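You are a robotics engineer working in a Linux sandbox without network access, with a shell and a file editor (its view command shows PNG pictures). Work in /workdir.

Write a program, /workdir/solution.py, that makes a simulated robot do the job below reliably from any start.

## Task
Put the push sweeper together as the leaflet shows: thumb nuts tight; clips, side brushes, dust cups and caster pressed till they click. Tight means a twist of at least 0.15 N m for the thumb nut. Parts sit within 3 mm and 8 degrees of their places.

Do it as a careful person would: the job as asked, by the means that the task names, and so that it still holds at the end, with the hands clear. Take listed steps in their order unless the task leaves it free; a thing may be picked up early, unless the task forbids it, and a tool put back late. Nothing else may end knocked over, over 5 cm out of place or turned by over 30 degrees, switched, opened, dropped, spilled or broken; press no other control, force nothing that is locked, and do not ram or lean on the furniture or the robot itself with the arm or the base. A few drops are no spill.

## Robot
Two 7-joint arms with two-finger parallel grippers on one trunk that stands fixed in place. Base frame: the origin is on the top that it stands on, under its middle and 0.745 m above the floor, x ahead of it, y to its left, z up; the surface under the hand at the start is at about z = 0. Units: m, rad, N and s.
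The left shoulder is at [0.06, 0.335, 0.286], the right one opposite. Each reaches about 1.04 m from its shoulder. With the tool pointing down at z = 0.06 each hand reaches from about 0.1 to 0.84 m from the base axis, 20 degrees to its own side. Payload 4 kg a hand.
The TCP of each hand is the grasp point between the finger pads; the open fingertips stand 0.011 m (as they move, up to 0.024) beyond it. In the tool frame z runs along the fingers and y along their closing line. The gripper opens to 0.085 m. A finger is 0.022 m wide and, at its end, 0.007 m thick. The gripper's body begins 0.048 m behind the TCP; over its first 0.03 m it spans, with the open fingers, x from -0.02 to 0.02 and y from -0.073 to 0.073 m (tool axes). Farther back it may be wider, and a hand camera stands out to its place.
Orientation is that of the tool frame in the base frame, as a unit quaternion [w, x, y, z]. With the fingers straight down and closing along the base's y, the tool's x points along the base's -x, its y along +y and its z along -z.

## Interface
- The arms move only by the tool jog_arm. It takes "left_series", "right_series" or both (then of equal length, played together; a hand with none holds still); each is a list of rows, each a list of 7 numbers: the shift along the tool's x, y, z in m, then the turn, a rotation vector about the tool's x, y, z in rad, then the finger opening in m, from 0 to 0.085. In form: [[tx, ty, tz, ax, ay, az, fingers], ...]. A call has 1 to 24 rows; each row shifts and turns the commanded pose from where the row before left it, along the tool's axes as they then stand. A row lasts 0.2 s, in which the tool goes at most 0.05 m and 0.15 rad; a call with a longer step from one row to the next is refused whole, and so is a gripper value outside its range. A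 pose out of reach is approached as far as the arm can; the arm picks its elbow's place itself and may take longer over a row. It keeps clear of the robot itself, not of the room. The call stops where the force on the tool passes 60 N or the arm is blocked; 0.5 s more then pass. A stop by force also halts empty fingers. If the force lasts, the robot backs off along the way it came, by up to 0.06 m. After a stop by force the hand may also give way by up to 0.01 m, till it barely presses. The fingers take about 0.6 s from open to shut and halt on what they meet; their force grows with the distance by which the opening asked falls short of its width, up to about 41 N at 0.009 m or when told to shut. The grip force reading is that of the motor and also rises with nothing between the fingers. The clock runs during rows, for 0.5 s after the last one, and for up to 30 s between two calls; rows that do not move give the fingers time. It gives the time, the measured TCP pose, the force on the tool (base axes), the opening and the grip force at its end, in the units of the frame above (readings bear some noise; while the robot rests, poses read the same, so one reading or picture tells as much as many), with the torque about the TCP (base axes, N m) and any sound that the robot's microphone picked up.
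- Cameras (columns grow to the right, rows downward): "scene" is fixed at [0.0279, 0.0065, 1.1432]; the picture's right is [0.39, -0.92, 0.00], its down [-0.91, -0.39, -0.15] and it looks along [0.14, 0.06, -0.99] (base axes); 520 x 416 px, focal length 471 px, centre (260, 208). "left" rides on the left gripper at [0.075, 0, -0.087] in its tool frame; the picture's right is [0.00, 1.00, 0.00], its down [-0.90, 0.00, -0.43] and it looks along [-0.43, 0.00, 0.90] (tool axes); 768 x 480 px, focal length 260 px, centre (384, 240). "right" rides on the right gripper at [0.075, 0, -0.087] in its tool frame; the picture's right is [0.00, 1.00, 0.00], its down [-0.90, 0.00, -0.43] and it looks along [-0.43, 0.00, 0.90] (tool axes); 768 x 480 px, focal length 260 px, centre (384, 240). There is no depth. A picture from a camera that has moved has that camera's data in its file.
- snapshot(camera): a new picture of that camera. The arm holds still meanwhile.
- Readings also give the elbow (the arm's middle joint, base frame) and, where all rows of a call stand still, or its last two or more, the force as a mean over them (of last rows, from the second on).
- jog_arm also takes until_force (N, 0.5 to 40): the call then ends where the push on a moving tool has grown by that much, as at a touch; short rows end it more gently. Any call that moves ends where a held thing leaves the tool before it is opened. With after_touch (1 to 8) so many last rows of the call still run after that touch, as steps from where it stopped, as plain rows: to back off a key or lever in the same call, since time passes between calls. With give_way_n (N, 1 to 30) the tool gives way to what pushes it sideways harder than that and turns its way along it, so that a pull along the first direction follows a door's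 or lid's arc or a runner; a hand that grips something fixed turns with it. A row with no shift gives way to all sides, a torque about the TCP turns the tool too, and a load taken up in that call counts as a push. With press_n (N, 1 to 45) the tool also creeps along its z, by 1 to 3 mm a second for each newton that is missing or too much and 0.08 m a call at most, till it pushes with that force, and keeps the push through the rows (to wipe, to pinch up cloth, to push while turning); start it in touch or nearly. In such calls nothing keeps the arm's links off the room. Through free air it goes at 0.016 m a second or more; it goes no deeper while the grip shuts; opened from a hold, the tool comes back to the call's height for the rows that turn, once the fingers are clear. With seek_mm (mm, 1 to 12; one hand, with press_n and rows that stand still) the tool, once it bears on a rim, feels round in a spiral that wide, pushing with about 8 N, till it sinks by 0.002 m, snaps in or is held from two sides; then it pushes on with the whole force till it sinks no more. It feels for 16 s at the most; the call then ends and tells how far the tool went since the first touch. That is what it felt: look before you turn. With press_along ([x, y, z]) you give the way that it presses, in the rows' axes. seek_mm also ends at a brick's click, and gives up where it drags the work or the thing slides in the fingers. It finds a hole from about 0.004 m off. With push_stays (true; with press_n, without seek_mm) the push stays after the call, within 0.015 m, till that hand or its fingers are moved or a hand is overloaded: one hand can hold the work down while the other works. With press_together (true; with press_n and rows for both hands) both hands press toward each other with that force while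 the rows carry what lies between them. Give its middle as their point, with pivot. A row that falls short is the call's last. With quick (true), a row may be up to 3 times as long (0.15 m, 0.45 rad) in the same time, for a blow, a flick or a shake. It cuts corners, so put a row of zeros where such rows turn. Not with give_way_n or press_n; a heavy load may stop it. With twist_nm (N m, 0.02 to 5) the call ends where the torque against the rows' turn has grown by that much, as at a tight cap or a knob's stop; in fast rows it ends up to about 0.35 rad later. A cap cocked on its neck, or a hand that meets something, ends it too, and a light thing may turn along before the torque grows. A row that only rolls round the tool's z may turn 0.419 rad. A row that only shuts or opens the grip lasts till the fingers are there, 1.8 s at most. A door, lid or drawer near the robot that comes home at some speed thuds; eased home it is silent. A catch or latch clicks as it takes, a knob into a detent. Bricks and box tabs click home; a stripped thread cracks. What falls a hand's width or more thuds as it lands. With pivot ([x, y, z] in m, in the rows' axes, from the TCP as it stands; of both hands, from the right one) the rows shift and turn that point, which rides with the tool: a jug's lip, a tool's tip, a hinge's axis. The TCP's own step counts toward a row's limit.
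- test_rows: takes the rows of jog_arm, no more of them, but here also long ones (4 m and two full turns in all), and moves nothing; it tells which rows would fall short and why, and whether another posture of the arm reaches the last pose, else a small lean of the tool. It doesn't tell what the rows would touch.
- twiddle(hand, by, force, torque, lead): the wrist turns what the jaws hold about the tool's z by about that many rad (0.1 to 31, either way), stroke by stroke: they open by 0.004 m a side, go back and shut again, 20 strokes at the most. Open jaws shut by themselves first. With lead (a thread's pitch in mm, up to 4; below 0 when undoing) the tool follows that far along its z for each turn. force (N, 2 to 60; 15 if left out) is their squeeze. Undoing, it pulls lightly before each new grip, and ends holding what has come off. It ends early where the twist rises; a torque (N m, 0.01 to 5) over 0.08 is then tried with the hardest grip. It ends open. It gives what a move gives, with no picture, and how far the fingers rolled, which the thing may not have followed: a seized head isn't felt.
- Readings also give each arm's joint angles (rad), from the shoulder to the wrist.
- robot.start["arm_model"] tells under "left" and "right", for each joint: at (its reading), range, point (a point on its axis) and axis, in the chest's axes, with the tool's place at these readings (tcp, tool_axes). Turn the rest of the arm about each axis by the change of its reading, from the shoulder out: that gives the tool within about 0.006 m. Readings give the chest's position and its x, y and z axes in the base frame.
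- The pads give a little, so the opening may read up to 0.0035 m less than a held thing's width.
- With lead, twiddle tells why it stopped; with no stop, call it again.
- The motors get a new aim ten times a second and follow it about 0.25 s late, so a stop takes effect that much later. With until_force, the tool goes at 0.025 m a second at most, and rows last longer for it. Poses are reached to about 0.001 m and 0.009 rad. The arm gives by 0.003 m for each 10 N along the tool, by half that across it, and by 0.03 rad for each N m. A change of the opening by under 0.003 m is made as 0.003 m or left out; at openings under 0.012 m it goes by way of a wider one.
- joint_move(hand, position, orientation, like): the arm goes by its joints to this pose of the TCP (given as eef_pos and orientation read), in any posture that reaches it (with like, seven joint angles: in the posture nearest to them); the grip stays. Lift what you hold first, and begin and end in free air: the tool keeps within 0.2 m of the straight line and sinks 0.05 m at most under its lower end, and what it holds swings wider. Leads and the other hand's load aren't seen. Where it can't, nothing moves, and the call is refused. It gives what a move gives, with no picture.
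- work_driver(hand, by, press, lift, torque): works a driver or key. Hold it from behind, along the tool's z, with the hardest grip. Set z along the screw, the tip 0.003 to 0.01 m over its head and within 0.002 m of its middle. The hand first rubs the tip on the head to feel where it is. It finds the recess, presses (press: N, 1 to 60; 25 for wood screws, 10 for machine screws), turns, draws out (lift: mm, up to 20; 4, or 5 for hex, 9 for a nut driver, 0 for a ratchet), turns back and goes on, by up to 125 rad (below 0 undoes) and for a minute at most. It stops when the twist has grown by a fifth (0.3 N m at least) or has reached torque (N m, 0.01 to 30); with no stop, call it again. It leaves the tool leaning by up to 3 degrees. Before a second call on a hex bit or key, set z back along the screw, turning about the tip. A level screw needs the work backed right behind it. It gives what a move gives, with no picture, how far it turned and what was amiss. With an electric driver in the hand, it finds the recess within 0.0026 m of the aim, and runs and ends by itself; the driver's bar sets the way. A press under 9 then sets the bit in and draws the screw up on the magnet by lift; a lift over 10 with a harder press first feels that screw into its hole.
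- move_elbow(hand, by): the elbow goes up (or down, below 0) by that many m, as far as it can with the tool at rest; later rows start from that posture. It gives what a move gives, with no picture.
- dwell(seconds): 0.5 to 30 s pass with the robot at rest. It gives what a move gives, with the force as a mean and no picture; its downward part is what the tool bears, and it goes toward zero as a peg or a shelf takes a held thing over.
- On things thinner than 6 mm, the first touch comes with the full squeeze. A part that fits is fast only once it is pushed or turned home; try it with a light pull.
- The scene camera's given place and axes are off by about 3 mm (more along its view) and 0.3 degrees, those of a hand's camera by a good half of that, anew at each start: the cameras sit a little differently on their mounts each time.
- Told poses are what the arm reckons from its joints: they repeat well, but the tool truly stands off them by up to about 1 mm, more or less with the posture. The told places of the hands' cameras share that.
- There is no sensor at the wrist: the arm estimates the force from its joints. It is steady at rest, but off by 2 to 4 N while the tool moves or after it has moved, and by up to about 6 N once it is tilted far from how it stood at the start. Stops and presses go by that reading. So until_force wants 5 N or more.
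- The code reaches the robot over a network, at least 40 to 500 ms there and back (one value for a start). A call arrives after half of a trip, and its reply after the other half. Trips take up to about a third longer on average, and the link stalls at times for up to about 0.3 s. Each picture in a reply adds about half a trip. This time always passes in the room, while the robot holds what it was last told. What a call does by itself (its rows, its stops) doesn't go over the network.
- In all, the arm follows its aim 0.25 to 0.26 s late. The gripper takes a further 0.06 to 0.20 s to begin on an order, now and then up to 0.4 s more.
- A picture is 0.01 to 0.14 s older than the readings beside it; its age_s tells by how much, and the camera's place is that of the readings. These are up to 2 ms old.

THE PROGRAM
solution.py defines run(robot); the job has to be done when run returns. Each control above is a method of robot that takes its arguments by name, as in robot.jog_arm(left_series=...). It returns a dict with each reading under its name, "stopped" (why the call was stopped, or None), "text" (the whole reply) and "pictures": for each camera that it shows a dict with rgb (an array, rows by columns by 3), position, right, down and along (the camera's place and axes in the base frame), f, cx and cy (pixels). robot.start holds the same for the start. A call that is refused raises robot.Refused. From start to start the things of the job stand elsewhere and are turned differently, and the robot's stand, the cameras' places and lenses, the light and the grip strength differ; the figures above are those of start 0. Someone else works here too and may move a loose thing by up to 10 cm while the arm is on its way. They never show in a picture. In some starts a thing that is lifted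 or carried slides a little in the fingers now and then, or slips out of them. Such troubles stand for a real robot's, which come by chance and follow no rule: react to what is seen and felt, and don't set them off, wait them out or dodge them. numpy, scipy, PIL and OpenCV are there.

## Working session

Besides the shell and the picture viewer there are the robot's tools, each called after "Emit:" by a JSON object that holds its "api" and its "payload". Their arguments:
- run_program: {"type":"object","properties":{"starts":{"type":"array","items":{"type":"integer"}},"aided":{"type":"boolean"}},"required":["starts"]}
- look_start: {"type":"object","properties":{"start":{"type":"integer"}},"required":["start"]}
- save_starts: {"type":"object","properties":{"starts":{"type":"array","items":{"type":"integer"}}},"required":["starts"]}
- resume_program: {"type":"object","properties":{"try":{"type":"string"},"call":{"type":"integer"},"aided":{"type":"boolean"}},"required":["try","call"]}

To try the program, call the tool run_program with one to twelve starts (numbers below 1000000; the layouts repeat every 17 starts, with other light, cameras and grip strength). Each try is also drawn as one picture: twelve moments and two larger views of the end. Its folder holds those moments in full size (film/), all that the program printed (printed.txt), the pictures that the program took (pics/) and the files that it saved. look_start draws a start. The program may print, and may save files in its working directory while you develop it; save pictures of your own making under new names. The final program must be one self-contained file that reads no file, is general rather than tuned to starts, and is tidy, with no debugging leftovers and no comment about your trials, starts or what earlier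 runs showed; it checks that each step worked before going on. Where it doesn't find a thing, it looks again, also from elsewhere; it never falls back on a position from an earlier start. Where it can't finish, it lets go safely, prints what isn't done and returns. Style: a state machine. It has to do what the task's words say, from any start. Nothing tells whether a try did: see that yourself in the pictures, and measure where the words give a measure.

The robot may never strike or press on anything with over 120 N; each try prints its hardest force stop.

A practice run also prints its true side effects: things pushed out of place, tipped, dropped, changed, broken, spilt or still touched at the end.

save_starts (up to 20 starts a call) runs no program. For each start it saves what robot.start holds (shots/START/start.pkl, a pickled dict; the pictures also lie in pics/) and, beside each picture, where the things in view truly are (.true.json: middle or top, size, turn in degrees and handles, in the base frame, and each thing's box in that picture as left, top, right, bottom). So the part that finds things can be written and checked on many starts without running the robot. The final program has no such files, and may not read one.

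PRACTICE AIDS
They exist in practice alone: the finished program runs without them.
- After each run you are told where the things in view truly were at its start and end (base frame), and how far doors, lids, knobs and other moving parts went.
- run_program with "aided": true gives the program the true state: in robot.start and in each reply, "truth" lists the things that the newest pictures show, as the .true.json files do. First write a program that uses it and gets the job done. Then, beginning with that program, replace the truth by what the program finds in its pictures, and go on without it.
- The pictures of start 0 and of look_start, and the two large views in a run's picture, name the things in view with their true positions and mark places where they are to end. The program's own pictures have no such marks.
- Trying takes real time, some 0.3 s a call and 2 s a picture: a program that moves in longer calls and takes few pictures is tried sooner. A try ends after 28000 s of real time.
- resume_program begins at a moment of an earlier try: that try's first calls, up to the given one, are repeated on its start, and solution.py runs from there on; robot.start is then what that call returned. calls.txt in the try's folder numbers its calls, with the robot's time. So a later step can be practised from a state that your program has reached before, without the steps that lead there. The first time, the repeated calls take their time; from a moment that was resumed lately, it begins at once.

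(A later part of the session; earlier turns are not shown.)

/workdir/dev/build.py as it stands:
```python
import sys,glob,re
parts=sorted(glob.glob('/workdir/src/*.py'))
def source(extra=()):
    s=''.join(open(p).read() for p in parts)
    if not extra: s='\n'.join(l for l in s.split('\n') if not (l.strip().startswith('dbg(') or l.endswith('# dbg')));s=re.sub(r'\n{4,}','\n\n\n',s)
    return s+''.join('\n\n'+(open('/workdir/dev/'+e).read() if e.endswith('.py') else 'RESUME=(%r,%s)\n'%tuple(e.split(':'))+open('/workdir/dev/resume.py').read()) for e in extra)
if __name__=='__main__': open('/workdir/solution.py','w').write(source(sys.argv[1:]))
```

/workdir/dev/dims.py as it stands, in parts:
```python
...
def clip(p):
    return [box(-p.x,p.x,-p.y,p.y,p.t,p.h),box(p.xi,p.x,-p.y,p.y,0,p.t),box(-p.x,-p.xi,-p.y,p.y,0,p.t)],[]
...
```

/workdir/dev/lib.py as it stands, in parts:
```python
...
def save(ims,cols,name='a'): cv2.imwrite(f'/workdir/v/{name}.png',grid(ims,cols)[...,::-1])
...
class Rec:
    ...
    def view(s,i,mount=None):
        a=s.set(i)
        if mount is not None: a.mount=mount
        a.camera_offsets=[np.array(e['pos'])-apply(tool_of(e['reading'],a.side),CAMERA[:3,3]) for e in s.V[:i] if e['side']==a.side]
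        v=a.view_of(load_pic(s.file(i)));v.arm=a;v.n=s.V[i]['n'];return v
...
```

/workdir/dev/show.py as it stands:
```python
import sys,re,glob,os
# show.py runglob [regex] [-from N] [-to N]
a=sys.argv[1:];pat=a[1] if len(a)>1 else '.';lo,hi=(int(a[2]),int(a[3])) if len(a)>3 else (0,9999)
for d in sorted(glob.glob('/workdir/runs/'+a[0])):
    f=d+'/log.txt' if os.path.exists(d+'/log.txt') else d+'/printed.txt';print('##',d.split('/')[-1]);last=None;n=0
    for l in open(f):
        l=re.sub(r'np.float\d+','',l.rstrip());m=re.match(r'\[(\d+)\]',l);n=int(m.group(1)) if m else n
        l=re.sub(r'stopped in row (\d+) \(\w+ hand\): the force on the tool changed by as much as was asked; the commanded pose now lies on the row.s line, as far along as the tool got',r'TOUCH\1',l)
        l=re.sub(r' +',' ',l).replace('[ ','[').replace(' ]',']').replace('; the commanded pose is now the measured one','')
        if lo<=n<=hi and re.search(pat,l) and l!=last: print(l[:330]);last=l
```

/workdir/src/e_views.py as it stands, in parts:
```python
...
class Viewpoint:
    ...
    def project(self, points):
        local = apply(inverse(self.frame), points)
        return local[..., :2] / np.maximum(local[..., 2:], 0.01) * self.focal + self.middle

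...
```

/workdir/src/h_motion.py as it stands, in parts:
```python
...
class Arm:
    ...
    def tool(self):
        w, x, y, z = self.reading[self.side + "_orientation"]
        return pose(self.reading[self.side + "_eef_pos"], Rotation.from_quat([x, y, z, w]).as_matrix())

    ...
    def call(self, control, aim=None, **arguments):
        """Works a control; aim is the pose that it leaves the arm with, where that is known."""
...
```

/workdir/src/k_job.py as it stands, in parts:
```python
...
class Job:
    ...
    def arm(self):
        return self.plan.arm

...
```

```bash
cd /workdir && python dev/show.py '021_start57' '' 500 562 | cut -c1-200; python dev/show.py '021_start57' 'PLAN|!!' | grep -v 'get tight' | cut -c1-160 | head -60
```

```text
## 021_start57
[501] located thumb nut 0.64 [-0.137 -0.019 0.008] up [0.002 0. 1.]
[501] CHOOSE 916.9
[501] PLAN thumb nut right 0.34 [0.061 -0.027 0.037] [0.567 -0.421 0.008] w 25.2 lean 0 0
[501] APPROACH 916.9
[504] notice ['thumb n0.71']
[504] seen 0.71 True [-0.11 -0.17 0.] [-0. -0. 0.3]
[504] GRASP 924.1
[506] close 0.61 [0.22 0.2 0.01] [-0. 0. -2.6]
[515] width 24.8 missed [0.1 0.18 -0.6] [-0. 0.1 0.1] [-1.5 2.8 2.2]
[516] ALIGN 937.0
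[517] !! ALIGN: the thumb nut has slipped out
[517] RECOVER 943.1
[521] notice ['side br0.78', 'dust cu0.65', 'thumb n0.80']
[521] CHOOSE 946.8
[521] PLAN thumb nut right 0.3 [0.061 -0.027 0.037] [0.529 -0.341 0.008] w 25.2 lean 0 0
[521] APPROACH 946.8
[523] notice ['side br0.79', 'thumb n0.57']
[523] seen 0.57 True [-2.31 1.46 0.] [0. 0. -0.6]
[523] GRASP 959.1
[525] close 0.48 [1.88 -1.72 -0.03] [0. 0. 1.1]
[534] width 24.8 missed [-0.15 0.25 -0.55] [-0. -0.1 -0.] [0.6 1.1 1.1]
[535] ALIGN 972.6
[537] load 0.39 0.57 [-0. 0.3 -0.2] 7.9 24.8 SLID
[537] seat [-0.84 1.11 -0.17] [-0.1 8. 0.3]
[537] ALIGN 979.5
[539] load 0.47 0.61 [-2.2 -0. 0.1] 19.9 24.8
[539] seat [-0.06 0.34 -0.08] [0. 0. -0.]
[541] load 0.52 0.52 [-0. 0.1 -0.2] 0.0 24.8
[541] seat [-0.08 -0.07 -0.16] [-0. -0. 0.]
[541] INSERT 987.8
[543] insert 0 gap 5.8 [0.5 -0.1] [2.4 0.2 1.3]
[543] START_THREAD 990.0
[544] started 1.2 [0.9 1.3 7.6] -0.005
[544] RELEASE 993.8
[548] CHECK 998.8
[549] placed thumb nut 1 [0.52 0.54] [-0.01 0.29 -0.33] [0.4 0.3 0.7]
[549] SCREW_DOWN 998.8
[552] placed thumb nut 1 [0.44 0.44] [0.09 -0.09 -0.31] [-0.3 0.3 0.1]
[552] gap 11.6 shell yaw 42.8 [-0.21 0.15 -0.23] [0.1 0. -0.] [0.58 0.51 -0.03 2.11 -0.17 0.62 1.34]
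[552] TIGHTEN 1003.0
[562] idle [0.08 -0.06 -0.03 0. 0.03 0.07 0.01 -0.06 0.04]
## 021_start57
[41] PLAN small gear right 0.47 [0.006 0.09 0.011] [0.528 -0.251 0.01] w 14.0 lean 0 0
[70] PLAN small gear left 0.67 [0.006 -0.09 0.011] [0.252 0.083 0.01] w 14.0 lean 0 0
[100] PLAN middle gear right 0.38 [0.028 -0.076 0.011] [0.423 -0.257 0.01] w 14.0 lean 0 0
[130] PLAN middle gear right 4.09 staged [0.126 -0.272 0.01] w 14.0 lean 45 45
[157] PLAN middle gear right 0.4 [0.028 0.076 0.011] [0.381 -0.311 0.01] w 14.0 lean 0 0
[185] PLAN large gear right 0.6 [0.061 -0.087 0.011] [0.528 -0.509 0.019] w 14.0 lean 0 0
[213] PLAN large gear left 1.44 [0.061 0.087 0.011] [0.046 -0.18 0.019] w 14.0 lean 10 10
[245] PLAN comb right 1.31 [0.016 0. 0.004] [0.073 0.156 0.018] w 10.0 lean 0 0
[279] PLAN roller left 2.29 [-0.019 0. 0.031] [0.533 -0.168 0.033] w 43.0 lean 10 22
[314] PLAN wheel right 0.45 [-0.019 0.112 0.031] [0.61 -0.244 0.033] w 14.0 lean 0 0
[348] PLAN wheel right 0.72 [-0.019 -0.112 0.031] [0.647 -0.281 0.033] w 14.0 lean 1 0
[380] PLAN clip right 0.42 [-0.019 0.086 0.029] [0.495 -0.371 0.008] w 26.6 lean 0 0
[408] PLAN clip right 1.51 [-0.019 -0.086 0.029] [-0.006 0.188 0.008] w 26.6 lean 0 0
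[440] PLAN cover right 0.25 [0.061 0. 0.032] [0.41 -0.056 0.013] w 46.0 lean 0 0
[442] PLAN cover right 0.24 [0.061 0. 0.032] [0.369 -0.018 0.013] w 46.0 lean 0 0
[456] !! GRASP: the cover has slipped out
[460] PLAN cover right 0.24 [0.061 0. 0.032] [0.369 -0.019 0.013] w 46.0 lean 0 0
[501] PLAN thumb nut right 0.34 [0.061 -0.027 0.037] [0.567 -0.421 0.008] w 25.2 lean 0 0
[517] !! ALIGN: the thumb nut has slipped out
[521] PLAN thumb nut right 0.3 [0.061 -0.027 0.037] [0.529 -0.341 0.008] w 25.2 lean 0 0
[4067] !! CHOOSE: no grasp on the thumb nut can be reached
[4080] !! CHOOSE: no grasp on the thumb nut can be reached
[4088] !! CHOOSE: no grasp on the thumb nut can be reached
[4098] !! CHOOSE: no grasp on the thumb nut can be reached
[4106] !! CHOOSE: no grasp on the thumb nut can be reached
[4119] !! CHOOSE: no grasp on the thumb nut can be reached
[4127] !! CHOOSE: no grasp on the thumb nut can be reached
[4134] !! CHOOSE: no grasp on the thumb nut can be reached
[4141] !! CHOOSE: the right arm finds no free way
[4154] !! SEARCH: the left arm finds no free way
[4162] !! CHOOSE: no grasp on the thumb nut can be reached
[4168] !! CHOOSE: no grasp on the thumb nut can be reached
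[4174] !! CHOOSE: no grasp on the thumb nut can be reached
[4178] !! CHOOSE: the left arm finds no free way
[4190] !! CHOOSE: no grasp on the thumb nut can be reached
[4192] !! CHOOSE: the left arm finds no free way
[4192] !! SEARCH: there is no room to take a look
[4192] !! SEARCH: the left arm finds no free way
[4195] !! not done: thumb nut (1), side brush (2), caster (1), dust cup (2)
```

View /workdir/runs/021_start57/film.png

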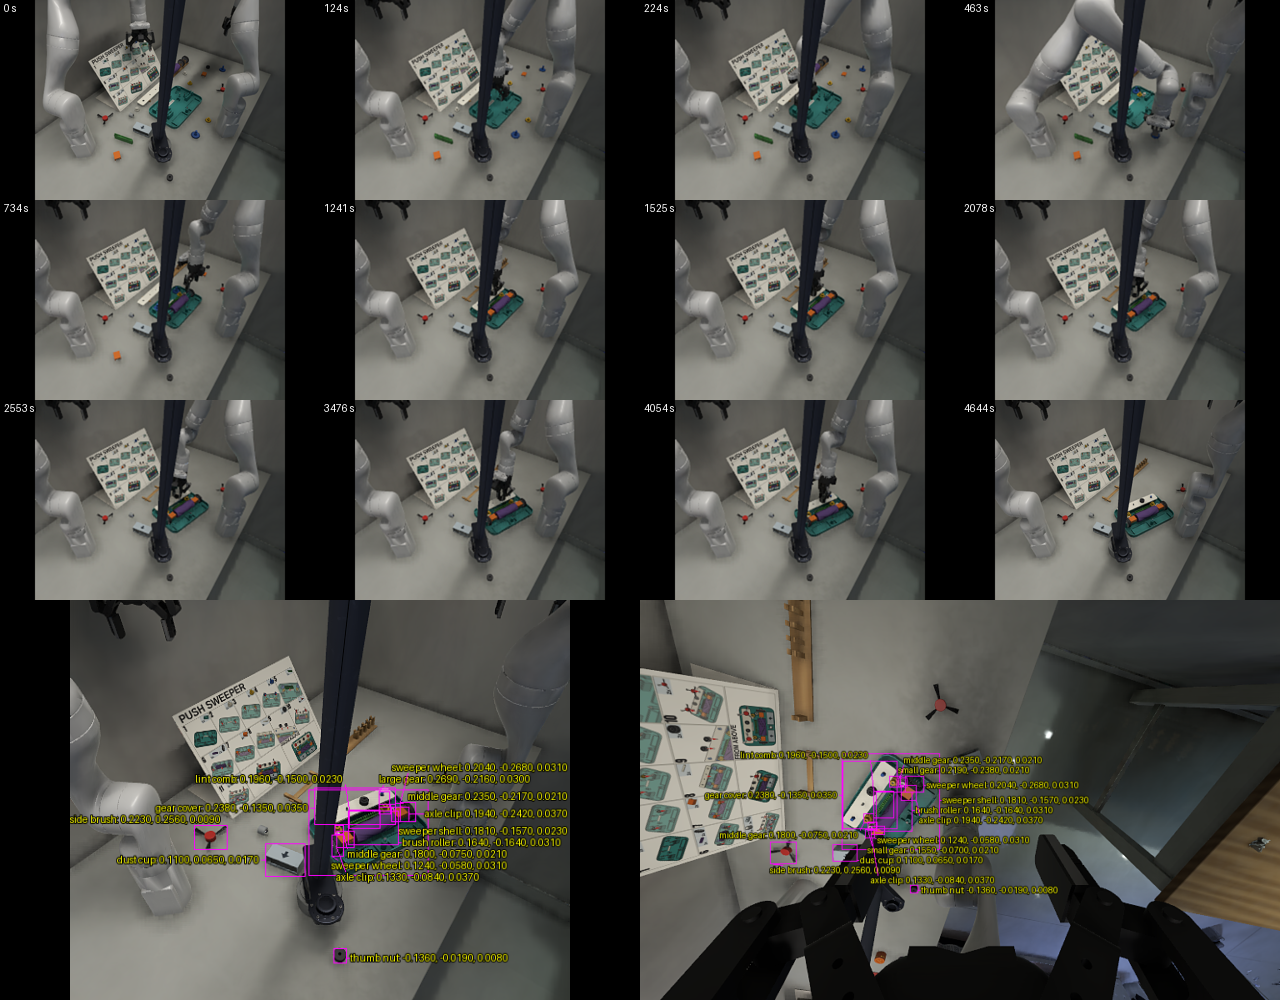

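```bash
cd /workdir && cat dev/ov.py | head -50; grep -n "NUT\b\|NUT =" src/c_shapes.py src/f_kinds.py; sed -n 1,94p src/c_shapes.py
```

```text
from lib import *
# ov.py run scale crop(x0,y0,x1,y1) cols [-n] calls...   overlays what the program believed after that look
a=sys.argv[1:];raw='-n' in a;a=[x for x in a if x!='-n'];sc=float(a[1]);x0,y0,x1,y1=map(int,a[2].split(','));ims=[];recs={}
for tok in a[4:]:
    run,n=(tok.split(':') if ':' in tok else (a[0],tok));r=recs.setdefault(run,None) or Rec(run);recs[run]=r
    i=min(range(len(r.V)),key=lambda i:abs(r.V[i]['n']-int(n)));v=r.view(i)
    im=cv2.resize(np.clip(v.image[y0:y1,x0:x1]**0.8*140,0,255).astype(np.uint8),None,fx=sc,fy=sc,interpolation=cv2.INTER_CUBIC)
    if not raw:
        if i+1<len(r.V) and r.V[i+1]['shell'] is not None: r.room.shell=Thing(SHELL,r.V[i+1]['shell'])
        arm=v.arm;L=[]
        if arm.load:
            nx=r.V[i+1]['load'] if i+1<len(r.V) else None
            L=[arm.load.at(arm.tool@(nx[1] if nx else arm.load.frame))];dots(im,v,L[0],sc,(255,0,0),r=10,off=(x0,y0))
        dots(im,v,r.room.shell,sc,(255,255,0),L+r.room.fitted,r=8,off=(x0,y0))
        for p in r.room.loose+r.room.fitted: dots(im,v,p,sc,(255,0,255),L,r=6,off=(x0,y0))
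    cv2.putText(im,f'{run[-7:]} {v.n}',(3,12),0,0.45,(255,255,255),1);ims.append(im)
save(ims,int(a[3]))
src/f_kinds.py:196:NUT = Kind(
src/f_kinds.py:213:KINDS = (SMALL_GEAR, MIDDLE_GEAR, LARGE_GEAR, COMB, ROLLER, WHEEL, CLIP, COVER, NUT, BRUSH, CASTER, CUP)


# ---------------------------------------------------------------- the sweeper's parts
# The shell's frame lies on the table under its middle, with x toward the gears.

def shell_shape():
    outer, inner = rounded(95, 137, 30, 3), rounded(92.3, 134.3, 27.3, 3)
    solids = [prism(inner, 0, 4.2), rod(8, 4.2, 30, -69), rod(4, 30, 39, -69)]
    solids += [prism([outer[i - 1], outer[i], inner[i], inner[i - 1]], 0, 20) for i in range(len(outer))]
    for s in (1, -1):
        for x, y in ((6, 90), (28.4, 76), (61.1, 86.5)):
            solids += [rod(6.2, 4.2, 11, x, s * y), rod(3, 11, 27, x, s * y)]
        solids += [rod(7, 4.2, 31.5, 61.1, s * 27), rod(3, 31.5, 45.7, 61.1, s * 27),
                   box(49.1, 73.1, s * 110.5, s * 115.5, 4.2, 31.5)]
        for y0, y1 in ((65, 104), (120.5, 128)):
            solids.append(box(-22.45, -15.55, s * y0, s * y1, 4.2, 28.1))
            for k in (1, -1):
                cheek = [(9, 4.2), (9, 37.2), (5.75, 37.2), (3.45, 34.1), (3.45, 4.2)]
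                solids.append(prism([(k * x - 19, z) for x, z in cheek], s * y0, s * y1, 1))
        solids += [box(-22.45, -15.55, s * y, s * (y + 2), 28.1, 34.2) for y in (75, 94)]
        solids += [box(7.1, 24.4, s * 46.55, s * 50.35, 4.2, 20)]
        solids += [box(x, x + 2.8, s * 39.1, s * 46.55, 4.2, 20) for x in (7.1, 21.6)]
        solids += [box(-84.8, -51.1, s * y, s * (y + 2.8), 4.2, 14) for y in (17.5, 108.6)]
        solids += [box(x, x + 2.15, s * 20, s * 100, 4.2, top) for x, top in ((-48.15, 9), (-91.8, 12))]
    return Shape(solids, [mark(rectangle(29, 45, -30, 30), 4.4)], 2.5)


def gear_shape(teeth, radius, shaft=None):
    tooth = prism([(radius - 0.5, -1), (radius + 3.8, -0.4), (radius + 3.8, 0.4), (radius - 0.5, 1)], 0, 8)
    solids = [rod(radius, 0, 8), rod(7, 8, 20)] + [tooth.turned(EZ * k * math.tau / teeth) for k in range(teeth)]
    if shaft:
        return Shape(solids + [rod(5, 20, shaft)], [], 1.5)
    return Shape(solids, [mark(circle(3.35), 20), mark(circle(3.35), 0, facing=-1)], 1.5)


def comb_shape():
    teeth = [box(-2, 2, y - 1.4, y + 1.4, 28, 37) for y in range(-42, 43, 6)]
    return Shape([box(-5, 5, -46, 46, 0, 28)] + teeth, [], 2)


def roller_shape():
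    return Shape([rod(21.8, -60.5, 60.5, axis=1), rod(3, -74, -60.5, axis=1), rod(3, 60.5, 74, axis=1)], [], 2)


def wheel_shape():
    return Shape([rod(25.9, -6.6, 6.6, axis=1, sides=32)] + [rod(3, 6.6 * s, 14.2 * s, axis=1) for s in (1, -1)], [], 1.5)


def clip_shape():
    legs = [box(x, x + 3.6, -17, 17, 0, 8.4) for x in (-13.3, 9.7)]
    return Shape([box(-13.3, 13.3, -17, 17, 8.4, 16)] + legs, [], 1.5)


def cover_shape():
    holes = [mark(circle(radius, 0, s * y), level, facing=facing) for s in (1, -1)
             for radius, y in ((3.7, 27), (5.9, 86.5)) for level, facing in ((6, 1), (0, -1))]
    return Shape([prism(rounded(23, 117, 8, 4), 0, 6)], 3 * holes, 2)


def nut_shape():
    return Shape([rod(12.6, 0, 16)], [mark(circle(3.4), 16), mark(circle(3.4), 0, facing=-1)], 1.5)


def brush_shape():
    bristles = prism(rectangle(-2.2, 2.2, 5, 7), 12.9, 45.7, 0, rectangle(-6.1, 6.1, 14.4, 16.4))
    return Shape([rod(13.9, 0, 15)] + [bristles.turned(EZ * k * math.tau / 3) for k in range(3)],
                 [mark(circle(5.3), 0, facing=-1)], 1.5)


def caster_shape():
    ball = [(8.3 * math.cos(angle), 18 + 8.3 * math.sin(angle)) for angle in (0.25, 0.65, 1.05, 1.55)]
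    solids = [rod(radius, low, high, top=top) for (radius, low), (top, high) in zip(ball, ball[1:])]
    return Shape([rod(11, 0, 18.7), rod(11, 18.7, 20.1, top=9.8)] + solids, 2 * [mark(circle(4.5), 0, facing=-1)], 1.5)


def cup_shape():
    arrow = [(-10.8, -3.65), (-1.3, -3.65), (-1.3, -10.7), (10.7, 0), (-1.3, 10.7), (-1.3, 3.65), (-10.8, 3.65)]
    mouth = mark(rectangle(-40.8, 40.8, 7.5, 31.5), 20, 0)
    return Shape([box(-20, 20, -43.4, 43.4, 0, 34)], 2 * [mark(arrow, 34)] + [mouth], 2)


def cradle_shape(length, inner, outer):
    return Shape([box(-23, 23, -length, length, 0, 6)] + [box(-11, 11, s * inner, s * outer, 6, 38) for s in (1, -1)])


SHELL = shell_shape()
SHELL_BULK = Shape([prism(rounded(95, 137, 30, 3), 0, 20), box(-90, 85, -128, 128, 20, 58)])

# The leaflet's frame lies on the table under its lower edge, with x pointing away behind it.
LEAFLET_FACE = spun(-60 * DEG * EY)
LEAFLET = Shape([prism([(0, 0), (152, 265), (158, 265), (193, 0)], -213, 213, 1)])
LEAFLET_SHEET = Shape([box(6, 304, -210, 210, -1, 0)], [], 6)
LEAFLET_DRAWINGS = ([(218, y) for y in range(-160, 161, 80)] + [(133, y) for y in (-160, 0, 80, 160)]
                    + [(45, 160), (50, 40), (50, -120)])
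```

```bash
cd /workdir && cat src/f_kinds.py
```

```text
# ---------------------------------------------------------------- the kinds of part

def both_sides(x, y, z):
    return [pose(np.array([x, side * y, z]) * MM) for side in (1, -1)]


def in_the_middle(x, z):
    return [pose(np.array([x, 0, z]) * MM)]


def spins_about(axis, degrees):
    return np.array([spun(axis * angle * DEG) for angle in degrees])


ROUND = spins_about(EZ, range(0, 360, 15))
END_FOR_END = spins_about(EZ, (0, 180))
ONE_WAY = spins_about(EZ, (0,))
ROLLING = np.vstack([spins_about(EY, range(0, 360, 10)) @ spin for spin in END_FOR_END])
UPRIGHT, OVERTURNED, ON_SIDE, ON_END = -EZ, EZ, EX, EY
GEAR_DOWNS = ([EX + 0.55 * EZ], [OVERTURNED])
TILTS = (0, 10, -10, 20, -20, 30, -30, 45, -45)


@dataclass
class Grasps:
    """Frames of the tool in a part's frame, and the part's width between the pads in each."""
    frames: np.ndarray
    widths: np.ndarray

    def __add__(self, other):
        return Grasps(np.vstack([self.frames, other.frames]), np.r_[self.widths, other.widths])

    def __getitem__(self, rows):
        return Grasps(self.frames[rows], self.widths[rows])


def from_above(width, level, tilts=TILTS, spots=(0,), yaws=(90,)):
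    """Grasps in which the pads reach down to a level (mm) and close along y, turned by a yaw."""
    frames = []
    for yaw, spot, tilt in itertools.product(yaws, spots, np.multiply(tilts, DEG)):
        aside = np.clip(15 * math.sin(tilt), -10, 10)
        touch = pose(np.array([spot, 0, level + abs(math.sin(tilt)) * (11 - abs(aside))]) * MM, turn(EY * tilt) @ DOWN)
        frames.append(spun(EZ * yaw * DEG) @ touch @ pose((aside * MM, 0, -tip_reach(width * MM))))
    return Grasps(np.array(frames), np.full(len(frames), width * MM))


def from_all_round(width, axes, points):
    """Grasps that close along one of the axes, with the ends of the pads on one of the points (mm)."""
    frames = [pose(np.multiply(point, MM), aligning(EY, axis)) @ spin
              @ pose((aside * MM, 0, depth * MM - tip_reach(width * MM)))
              for axis, point, spin in itertools.product(axes, points, spins_about(EY, range(0, 360, 15)))
              for aside, depth in itertools.product((-7, -3.5, 0, 3.5, 7), (3.5, 7))]
    return Grasps(np.array(frames), np.full(len(frames), width * MM))


@dataclass(eq=False)
class Kind:
    """How a part looks, how it is held, and where and how it goes into the shell."""
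    name: str
    shape: Shape
    places: list                # its frames in the finished shell
    entry: float                # how far above its place it first meets the shell
    tint: tuple                 # log of red and of blue over green
    shade: tuple                # the range of the log of its brightness over the table's
    period: float               # the turn about its z after which it looks the same
    spins: np.ndarray           # the turns of it that make no difference to its place
    downs: tuple                # the other sides on which it can rest: one trip away from upright, and two
    grasps: Grasps              # to fit it with
    pinches: Grasps             # to take it up with, however it lies
    rights_itself: int = 0      # from how many degrees it falls back upright
    clicks: bool = False
    threaded: bool = False
    meshes: bool = False        # its teeth may come to stand on those of its neighbour
    perch: float = None         # the height of its frame on the stand that it comes on
    stand: Shape = None
    painted: slice = field(default_factory=lambda: slice(None))     # the solids that have its colour
    doubt: float = None         # the score that other things reach as such a part
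    rests: list = field(init=False)     # its frames when it lies on the table
    trips: list = field(init=False)     # how many it takes to set it upright from each of them

    def __post_init__(self):
        self.doubt = self.doubt or (0.4 if self.is_grey else 0.3)
        facets = ConvexHull(self.shape.corners).equations
        self.rests, self.trips = [], []
        for trips, downs in enumerate([[UPRIGHT], *self.downs]):
            for down in downs:
                *normal, offset = facets[np.argmax(facets[:, :3] @ unit(down))]
                self.rests.append(pose((0, 0, -offset), aligning(np.array(normal), -EZ)))
                self.trips.append(trips)

    @property
    def likenesses(self):
        """The turns about its z after which it looks the same."""
        return spins_about(EZ, np.arange(0, 359, self.period / DEG or 1))

    @property
    def headroom(self):
        """How far above its place it may stand, to count as seated or be driven home from there."""
        return self.entry + 2 * MM if self.threaded else 6.5 * MM if self.clicks else 2.7 * MM

    @property
    def is_grey(self):
        return norm(np.array(self.tint)) < 0.2

    @property
    def is_dark(self):
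        return self.shade[1] < 0


@dataclass(eq=False)
class Part(Thing):
    kind: Kind
    fitted: bool = False
    score: float = 0.0          # in the view that gave its frame
    seen_from: float = math.inf
    evidence: float = 0.0       # gathered over all the views of it
    eyes: tuple = ()            # the places from which it has been seen
    studied: bool = False       # its frame comes from several views at once
    askew: bool = False         # it lies on other things, not in one of its rests

    @property
    def is_sure(self):
        return self.studied or self.evidence >= 0.38

    @property
    def trust(self):
        return (self.score - 0.3) / math.sqrt(max(self.seen_from, 0.3))

    @property
    def is_upright(self):
        return (self.frame @ self.kind.spins)[:, 2, 2].max() > 0.99 and not self.askew

    def overlaps(self, other):
        return min(self.distance(other.centre[None])[0], other.distance(self.centre[None])[0]) < 3 * MM or (
            norm(self.centre - other.centre) < 0.015)

    def offset_from(self, frame):
        """The shift of its middle from that in another frame, and the least turn that makes a difference."""
        turns = np.sum((self.frame @ self.kind.spins)[:, :3, :3] * frame[:3, :3], (1, 2))
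        return norm(self.centre - apply(frame, self.shape.centre)), math.acos(min((turns.max() - 1) / 2, 1))

    def height_over(self, place):
        """How far it stands above a place, or None if it is aside or aslant."""
        shift, twist = self.centre - apply(place, self.shape.centre), self.offset_from(place)[1]
        axis = 1 if self.kind.spins is ROLLING else 2
        lean = math.acos(min(abs(self.frame[:3, axis] @ place[:3, axis]), 1))
        return shift[2] if norm(shift[:2]) < 2.7 * MM and lean < 7 * DEG and twist < 12 * DEG else None

    def move_to(self, frame):
        """Takes that one of the frame's likenesses which is nearest to its own."""
        frames = frame @ self.kind.likenesses
        self.frame = frames[np.sum(frames[:, :3, :3] * self.frame[:3, :3], (1, 2)).argmax()]

    @property
    def stand(self):
        """The stand on which it lies, if any."""
        if self.kind.perch and self.is_upright and abs(self.frame[2, 3] - self.kind.perch) < 2.5 * MM:
            return Thing(self.kind.stand, flat_pose(*self.frame[:2, 3], math.atan2(-self.frame[0, 1], self.frame[1, 1])))
        return None


def gear_kind(name, teeth, radius, x, y, tint, shade, shaft=None):
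    return Kind(name, gear_shape(teeth, radius, shaft), both_sides(x, y, 11), 16 * MM, tint, shade, math.tau / teeth,
                ROUND, GEAR_DOWNS[:1 if shaft else 2], from_above(14, 10),
                from_all_round(14, [EX], [(0, 0, 16)]) + from_all_round(2 * radius + 6, [EX], [(0, 0, 4)]),
                30, meshes=True)


SMALL_GEAR = gear_kind("small gear", 12, 9.8, 6, 90, (0.01, -0.02), (-0.45, 0.45))
MIDDLE_GEAR = gear_kind("middle gear", 14, 11.8, 28.4, 76, (0.19, -0.7), (-1, 0.3))
LARGE_GEAR = gear_kind("large gear", 20, 17.7, 61.1, 86.5, (-0.24, 0.43), (-1.2, 0.2), shaft=38)
COMB = Kind(
    "comb", comb_shape(), in_the_middle(15.75, 4.2), 16 * MM, (-0.35, -0.34), (-1.4, 0), 180 * DEG,
    END_FOR_END, ([ON_END], [ON_SIDE]), from_above(10, 6),
    from_all_round(10, [EX], [(0, 0, 18)]) + from_all_round(37, [EZ, -EZ], [(3, 0, 18.5)]))
ROLLER = Kind(
    "roller", roller_shape(), in_the_middle(-19, 31.1), 9 * MM, (0.23, 0.47), (-1, 0.2), 180 * DEG,
    ROLLING, (), from_above(43, -5, TILTS[:7], (-30, 30)),
    from_above(43, -5, TILTS, (-45, -15, 15, 45)), perch=0.033, stand=cradle_shape(85, 63, 75))
WHEEL = Kind(
    "wheel", wheel_shape(), both_sides(-19, 112.25, 31.1), 32 * MM, (0, 0.06), (-2.8, -0.45), 180 * DEG,
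    ROLLING, ([EY - 0.4 * EZ],), from_above(14, 9, (0,), yaws=(0,)),
    from_above(14, 9, (0,), yaws=(0,)) + from_all_round(52, [EX], [(0, 0, 0)]),
    perch=0.033, stand=cradle_shape(28, 8.5, 15.5))
CLIP = Kind(
    "clip", clip_shape(), both_sides(-19, 85.5, 29), 8.2 * MM, (0.52, -0.48), (-0.9, 0.4), 180 * DEG,
    END_FOR_END, ([ON_SIDE, ON_END], [OVERTURNED]), from_above(26.6, 5),
    from_all_round(26.6, [EX], [(0, 0, 10), (0, 10, 10), (0, -10, 10)]) + from_all_round(34, [EY], [(0, 0, 13.5)]),
    20, clicks=True, doubt=0.58)
COVER = Kind(
    "cover", cover_shape(), in_the_middle(61.1, 31.5), 17.5 * MM, (0.01, -0.01), (0.15, 0.9), 180 * DEG,
    END_FOR_END, (), from_above(46, -2) + from_above(46, 1.5, (0, 10, -10)),
    from_above(46, 1.5, TILTS[:7], (-30, 0, 30)), perch=0.01, stand=Shape([box(-32, 32, -70, 70, 0, 3)]), doubt=0.5)
NUT = Kind(
    "thumb nut", nut_shape(), both_sides(61.1, 27, 37.5), 8.2 * MM, (-0.02, 0.1), (-2.8, -0.3), 0,
    ROUND, ([ON_SIDE],), from_above(25.2, 3, (0,)), from_all_round(25.2, [EX], [(0, 0, 12)]), 20,
    threaded=True)
BRUSH = Kind(
    "side brush", brush_shape(), both_sides(61.1, 86.5, 39), 10 * MM, (0.83, -0.02), (-1.3, 0.2), 120 * DEG,
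    ROUND, ([OVERTURNED],), from_above(27.8, 3, spots=(-7, 7)),
    from_all_round(27.8, [EX], [(0, 0, 4), (0, 0, 11)]), 90, clicks=True, painted=slice(1))
CASTER = Kind(
    "caster", caster_shape(), in_the_middle(-69, 30), 9 * MM, (0, 0.01), (-0.7, 0.15), 0,
    ROUND, ([ON_SIDE],), from_above(22, 3), from_all_round(22, [EX], [(0, 0, 14)]), 10, clicks=True)
CUP = Kind(
    "dust cup", cup_shape(), both_sides(-68.9, 64.45, 4.2), 16 * MM, (-0.05, 0.06), (-0.7, 0.5), 360 * DEG,
    ONE_WAY, ([ON_END, -ON_END], [OVERTURNED, ON_SIDE, -ON_SIDE]),
    from_above(40, 28.5, TILTS[:7], (-9, 9), (90, -90)),
    from_all_round(40, [EX, -EX], [(0, 0, 29), (0, 0, 5)]) + from_all_round(34, [EZ, -EZ], [(0, 0, 17)]),
    20, clicks=True)
KINDS = (SMALL_GEAR, MIDDLE_GEAR, LARGE_GEAR, COMB, ROLLER, WHEEL, CLIP, COVER, NUT, BRUSH, CASTER, CUP)
```

```bash
cd /workdir/dev && cat > t47.py <<'EOF'
from lib import *
# t47.py run gain call... : enlarged crop at a point (or the centre of the fingers)
run=sys.argv[1];r=Rec(run);ims=[]
for tok in sys.argv[2:]:
    n,*pt=tok.split('@')
    i=min(range(len(r.V)),key=lambda i:abs(r.V[i]['n']-int(n)));v=r.view(i)
    if pt: p=np.array([float(x) for x in pt[0].split(',')])
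    else: p=v.arm.tool[:3,3]
    c=v.pixels(p[None])[0] if hasattr(v,'pixels') else v.project(p[None])[0]
    x,y=int(c[0]),int(c[1]);h=45
    im=np.pad(v.image,((h,h),(h,h),(0,0)))[y:y+2*h,x:x+2*h]
    im=cv2.resize(np.clip(im**0.55*190,0,255).astype(np.uint8),None,fx=4,fy=4,interpolation=cv2.INTER_CUBIC)
    cv2.putText(im,f'{v.n}',(3,12),0,0.45,(255,0,0),1);ims.append(im)
save(ims,4)
EOF
grep -n "def " ../src/e_views.py | head -40; python t47.py 021_start57 504@0.567,-0.421,0.008 506@0.567,-0.421,0.008 521@0.529,-0.341,0.008 523@0.529,-0.341,0.008 525@0.529,-0.341,0.008 537 549 552
```

```text
11:    def __init__(self, frame, blockers):
16:    def eye(self):
19:    def project(self, points):
23:    def on_level(self, pixels, level):
28:    def shows(self, points, others=(), grow=1.5 * MM):
41:    def __init__(self, picture, mount, blockers):
56:    def grey_of(image):
65:    def sample(self, layer, pixels):
69:    def strength(self, slope, light):
73:    def edges_across(self, pixels, normals, reach):
87:    def nearest_edges(self, pixels, normals, reach):
93:    def edges_facing(self):
106:    def __init__(self, view, thing, others=(), most=2500):
114:    def __len__(self):
117:    def drawn(self, frame):
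123:    def rates(self, frame, normals, about):
131:    def misfit(self, frame, reach, about):
137:    def search(self, thing, spans, axes=np.eye(3)):
155:    def slid(self, frame, shifts):
163:    def agreement(self, frame):
172:def robust_step(gaps, weights, rates, stiffness, so_far, scale):
182:def leeway(shifts_mm, turns_deg):
190:def settle(outlines, thing, free, axes=np.eye(3), reaches=(4, 3, 2, 2)):
202:def fit(view, thing, free=ON_TABLE, axes=np.eye(3), others=()):
209:def refit(view, thing, spans, free, axes=np.eye(3), others=()):
217:def sweep(view, thing, yaws, reach, others=(), about=None):
236:def calibrate(views, shell, mount):
261:def table_grid(step):
265:def find_shell(views, contents=(), others=()):
295:def find_leaflet(views, shell):
311:    def scores(places, yaw):
```

View /workdir/v/a.png

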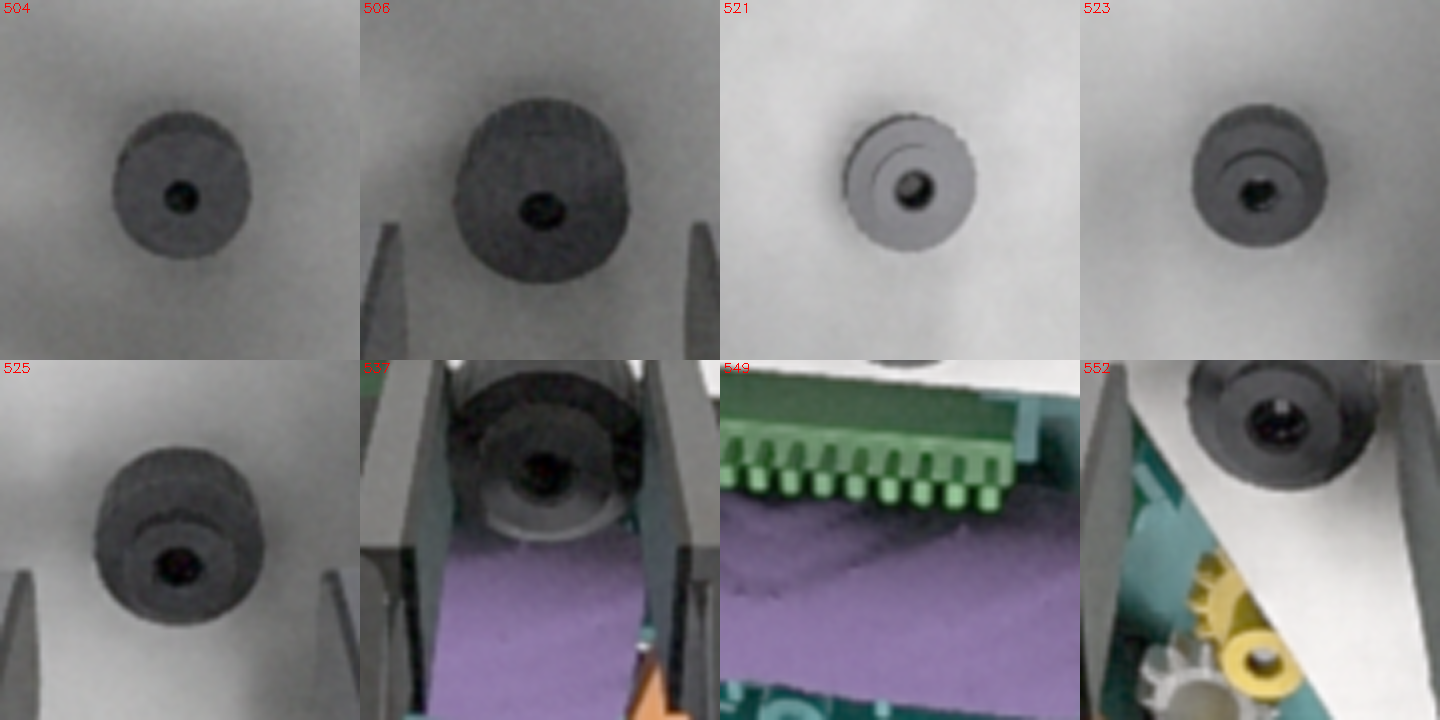

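```bash
cd /workdir && cat src/i_plan.py; cat dev/t46.py
```

```text
# ---------------------------------------------------------------- choosing an arm and a grasp

CARRY_HEIGHT = 0.074
WIDE_PLAY, CLOSE_PLAY = 5 * MM, 2 * MM
SECOND_TRIP, TURNING_TRIP = 1.0, 5.0         # costs
STROKE = 120 * DEG              # the turn that a nut is given in one grip


def rise_of(thing):
    """How far a thing has to be lifted to pass over all the others."""
    return max(CARRY_HEIGHT - thing.corners[:, 2].min(), 0.03)


def backed_off(tools, rise):
    """The poses from which open fingers come down: straight above, but in the plane of their pads."""
    way = EZ - tools[..., :3, 1] * tools[..., 2:3, 1]
    result = tools.copy()
    result[..., :3, 3] += way * rise / np.maximum(way[..., 2:], 0.5)
    return result


def poise(tools, openings, weight):
    """The cost of the tool's lean, for rows of poses with one opening each; infinite where it meets the table."""
    lean, slant = np.arccos(np.clip(-tools[..., 2, 2], -1, 1)), np.abs(tools[..., 2, 1])
    cost = np.where((lean < 72 * DEG) & (slant < 0.6), weight * lean ** 2 + 5 * slant ** 2, math.inf)
    for opening in np.unique(openings):
        beads, chosen = hand_beads(round(opening / MM)), np.isfinite(cost) & (openings == opening)[:, None]
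        heights = (tools[chosen][:, 2, :3] @ beads[:, :3].T + tools[chosen][:, 2, 3:] - beads[:, 3]).min(1)
        cost[chosen] += np.where(heights > 0.7 * MM, np.maximum(1 - heights / (3 * MM), 0), math.inf)
    return cost


@lru_cache(maxsize=None)
def landings(kind):
    """The ways to set a part down: its frames when it is let go, those in which it then rests, and their costs."""
    ways = (EX,) if kind.spins is ROUND else (EX, -EX, EY, -EY)
    choices = [(rest, rest, TURNING_TRIP * trips) for rest, trips in zip(kind.rests, kind.trips)]
    choices += [(spun(way * angle * DEG) @ kind.rests[0], kind.rests[0], 1.5 * angle / max(kind.rights_itself, 30))
                for angle in range(10, kind.rights_itself + 1, 10) for way in ways]
    frames, rests, costs = zip(*((frame @ spin, rest @ spin, cost) for frame, rest, cost in choices for spin in kind.spins))
    frames = [shifted(frame, -EZ * apply(frame, kind.shape.corners)[:, 2].min()) for frame in frames]
    return np.array(frames), np.array(rests), np.array(costs)


@dataclass(eq=False)
class Plan:
    """One trip of one part."""
    arm: Arm
    part: Part
    grasp: np.ndarray           # the tool in the part's frame
    width: float
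    goal: np.ndarray            # the part's frame at the end, in the shell's frame if it goes to a place
    cost: float
    place: np.ndarray = None
    play: float = WIDE_PLAY     # between the part and each open finger, where it is taken


def cheapest(plans):
    return min((plan for plan in plans if plan and math.isfinite(plan.cost)), key=lambda plan: plan.cost, default=None)


class Planner:
    """Finds the easiest way to bring a part to a place, by way of a spot on the table where that helps."""

    def __init__(self, room, arms):
        self.room, self.arms = room, arms
        self.failures = []

    def shun(self, arm, tool):
        """Makes poses like this one dearer from now on."""
        self.failures.append((arm, tool))

    def costs(self, arm, tools, openings, rise, things, weight):
        """The cost of coming down to each pose; the rows of poses have one opening each."""
        cost = poise(tools, openings, weight)
        for tool in [tool for failed, tool in self.failures if failed is arm]:
            near = norm(tools[..., :3, 3] - tool[:3, 3]) < 0.04
            cost += near * (0.3 + 1.5 * (np.sum(tools[..., :3, :3] * tool[:3, :3], (-2, -1)) > 2.6))
        for (height, share), opening in itertools.product(((0, 1), (0.012, 0), (rise, 1)), np.unique(openings)):
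            usable = np.isfinite(cost) & (openings == opening)[:, None]
            strain = arm.strain(backed_off(tools[usable], height), opening, things)
            cost[usable] += strain if share else np.where(np.isfinite(strain), 0, math.inf)
        return cost

    def taking(self, arm, part, grasps, play, others):
        """The cost of each grasp (row) in each of its turns (column) on a part that lies so."""
        tools = part.frame @ part.kind.spins @ grasps.frames[:, None]
        return self.costs(arm, tools, grasps.widths + 2 * play, rise_of(part), others + [part], 1.5)

    def can_take(self, plan):
        """Whether the planned grasp is still free."""
        part, opening = plan.part, np.array([plan.width + 2 * plan.play])
        return math.isfinite(self.costs(plan.arm, (part.frame @ plan.grasp)[None, None], opening, rise_of(part),
                                        self.room.obstacles(part) + [part], 0)[0, 0])

    def placing(self, arm, kind, grasps, place, others):
        """The same for a part in its place."""
        there = Thing(kind.shape, self.room.shell.frame @ place)
        tools = there.frame @ kind.spins @ grasps.frames[:, None]
        cost = self.costs(arm, tools, grasps.widths + 2 * CLOSE_PLAY, rise_of(there), others, 6)
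        steps = range(-1, round(STROKE / math.tau * len(ROUND)) + 2) if kind.threaded else [0]
        return np.mean([np.roll(cost, step, 1) for step in steps], 0)

    def pressing(self, arm, part):
        """The pose in which shut fingers bear on the top of a part, or None."""
        grasps = from_above(0, part.shape.high[2] / MM)
        tools = (part.frame @ ROUND @ grasps.frames[:, None]).reshape(1, -1, 4, 4)
        cost = self.costs(arm, tools, np.zeros(1), 0.04, self.room.obstacles(), 10)[0]
        cost += 0.1 * (3 - np.sum(tools[0, :, :3, :3] * arm.tool[:3, :3], (1, 2)))
        return tools[0, cost.argmin()] if np.isfinite(cost).any() else None

    def best(self, parts, places, may_stage=True):
        """The next trip toward putting one of the parts into one of the places, or None."""
        kind = parts[0].kind
        placings = [(arm, place, self.placing(arm, kind, kind.grasps, place, self.room.obstacles()))
                    for arm in self.arms for place in places]
        least = min(placing.min() for _, _, placing in placings)
        for play, grasps in itertools.product((WIDE_PLAY, CLOSE_PLAY), (kind.grasps, kind.pinches)):
            plan = cheapest(self.direct(part, placings, play, self.room.obstacles(part)) for part in parts if part.is_upright)
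            if plan and (plan.cost < least + SECOND_TRIP + 0.8 or not may_stage):
                return plan
            staged = [self.staging(arm, part, grasps, play, placings) for part in parts for arm in self.arms
                      if part.is_upright or grasps is kind.pinches]
            plan = cheapest([plan] + staged)
            if plan:
                return plan
        return None

    def direct(self, part, placings, play, others):
        """The best trip from where a part stands straight to a place."""
        kind, plans = part.kind, []
        takings = {arm: self.taking(arm, part, kind.grasps, play, others) for arm in self.arms}
        for arm, place, placing in placings:
            costs = takings[arm].min(1) + placing.min(1)
            row = costs.argmin()
            first, last = kind.spins[takings[arm][row].argmin()], kind.spins[placing[row].argmin()]
            plans.append(Plan(arm, part, first @ kind.grasps.frames[row], kind.grasps.widths[row],
                              place @ last @ inverse(first), costs[row], place, play))
        return cheapest(plans)

    def staging(self, arm, part, grasps, play, placings):
        """The best trip of this arm that leaves the part lying better than it does."""
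        taking = self.taking(arm, part, grasps, play, self.room.obstacles(part))
        rows = np.flatnonzero(np.isfinite(taking.min(1)))
        holds = Grasps(part.kind.spins[taking.argmin(1)] @ grasps.frames, grasps.widths)[rows]
        plan = self.setting_down(arm, part, holds, taking.min(1)[rows], placings) if len(rows) else None
        return plan and replace(plan, play=play)

    def setting_down(self, arm, part, holds, so_far, placings=()):
        """The best of these holds, with a spot and a way to put the part on the table."""
        frames, rests, extra = landings(part.kind)
        others, spots = self.room.obstacles(part), self.free_spots(part)
        openings = holds.widths + 2 * WIDE_PLAY
        rough = so_far[:, None] + extra + poise(frames @ holds.frames[:, None], openings, 1.5)
        rows, columns = np.unravel_index(np.argsort(rough, None), rough.shape)
        firsts = np.sort(np.unique(rows * 100 + np.round(extra[columns] * 10), return_index=True)[1])[:12]
        rows, columns = rows[firsts], columns[firsts]
        goals = spots @ frames[columns, None]
        costs = self.costs(arm, goals @ holds.frames[rows, None], openings[rows], CARRY_HEIGHT, others, 1.5)
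        costs += (so_far[rows] + extra[columns] + SECOND_TRIP)[:, None]
        plans = []
        for spot in np.argsort(costs.min(0))[::2 if part.kind.spins is ROUND else 1][:24]:
            k = costs[:, spot].argmin()
            if not costs[k, spot] + 1 < min([plan.cost for plan in plans], default=math.inf):
                break
            staged = Part(part.shape, spots[spot] @ rests[columns[k]], part.kind)
            onward = self.outlook(staged, extra[columns[k]], placings, others) if placings else 0
            plans.append(Plan(arm, part, holds.frames[rows[k]], holds.widths[rows[k]], goals[k, spot], costs[k, spot] + onward))
        return cheapest(plans)

    def outlook(self, part, awkwardness, placings, others):
        """Roughly how hard it will be to get any farther with a part that lies so."""
        if part.is_upright:
            plan = self.direct(part, placings, WIDE_PLAY, others)
            return min(plan.cost, 4) if plan else 4
        frames, _, extra = landings(part.kind)
        pinches, better = part.kind.pinches, extra < awkwardness
        putting = poise(frames[better] @ pinches.frames[:, None], pinches.widths + 2 * WIDE_PLAY, 1.5)
        putting = (putting + extra[better] % TURNING_TRIP).min(1)
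        rows = np.isfinite(putting)
        return min([5] + [(self.taking(arm, part, pinches[rows], WIDE_PLAY, others).min(1) + putting[rows]).min() - 2
                          for arm in self.arms if rows.any()])

    def free_spots(self, part):
        """Frames, turned every way, on free spots of the table that both arms reach well."""
        room, cells = self.room, table_grid(0.02)[0]
        hull = ConvexHull(room.on_table).equations
        cells = cells[(cells[:, :2] @ hull[:, :2].T + hull[:, 2]).max(1) < -0.5 * part.shape.radius]
        things = [t for t in room.clutter() + room.fixtures() if t is not part] + [a.chain.column() for a in self.arms]
        gaps = np.min([t.distance(cells + EZ * 0.002, 0.2) for t in things], 0) - part.shape.radius
        reaches = np.abs([norm((cells - arm.chain.shoulder)[:, :2]) - 0.43 for arm in self.arms])
        costs = reaches.max(0) + 0.5 * reaches.min(0) + 4 * np.maximum(0.045 - gaps, 0) + 100 * (gaps < 0.012)
        spots = []
        while not spots or len(spots) < 7 * 12 and costs.min() < 100:
            cell = cells[costs.argmin()]
            costs[norm(cells - cell) < 0.09] = math.inf
            spots += [flat_pose(*cell[:2], yaw) for yaw in np.arange(0, 360, 30) * DEG]
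        return np.array(spots)

    def onward(self, plan, places):
        """A new goal for the part in the fingers: one of the places if that can be, else the table."""
        arm, kind = plan.arm, plan.part.kind
        hold, plans = Grasps(inverse(arm.load.frame)[None], np.array([plan.width])), []
        for place in places:
            costs = self.placing(arm, kind, hold, place, self.room.obstacles())[0]
            plans.append(replace(plan, goal=place @ kind.spins[costs.argmin()], cost=costs.min(), place=place))
        return cheapest(plans) or self.setting_down(arm, plan.part, hold, np.zeros(1))
from lib import *
import lib;lib.dbg=lambda *a:None
r=Rec('014_start4');i=min(range(len(r.V)),key=lambda i:abs(r.V[i]['n']-209));r.set(i+1);room=r.room;arms=list(r.arms.values())
for a in arms:a.load=None
for p in room.loose:
    if p.is_sure: print(p.kind.name,p.centre,round(p.evidence,2),p.studied,p.frame[2,:3])
print('bounds',room.bounds[::4],'shoulder',arms[1].chain.shoulder)
g=min([p for p in room.loose if p.kind is LARGE_GEAR],key=lambda p:p.centre[1]);sc=Scout(room,arms);sc.stake_out(g,ELBOW_ROOM);print(room.bounds[::4])
arm=arms[1];gr=LARGE_GEAR.grasps+LARGE_GEAR.pinches
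tools=(g.frame@ROUND@gr.frames[:,None]).reshape(-1,4,4);ops=np.repeat(gr.widths,len(ROUND))+2*CLOSE_PLAY
ok=np.isfinite(poise(tools[:,None],ops,1.5)[:,0]);print(len(tools),ok.sum());tools,ops=tools[ok],ops[ok]
for h in (0,0.074):
    q,sl=arm.chain.solve(backed_off(tools,h));print('h',h,'reach',(sl>0.05).sum())
    w,rb,tb=arm.clearance(q,0.018,room.obstacles(g),with_other=False)
    good=(sl>0.05);print(' walls',(good&(w>-0.012)).sum(),'robot',(good&(rb>0.006)).sum(),'table',(good&(tb>0)).sum(),'all',(good&(w>-0.012)&(rb>0.006)&(tb>0)).sum())
    c=good&(rb>0.006)&(tb>0)
    if c.any(): k=np.flatnonzero(c)[w[c].argmax()];print('  best wall',w[k],q[k],tools[k][:3,2])
    c=good&(w>-0.012)&(tb>0)
    if c.any(): k=np.flatnonzero(c)[rb[c].argmax()];print('  best robot',rb[k],q[k],tools[k][:3,2])
```

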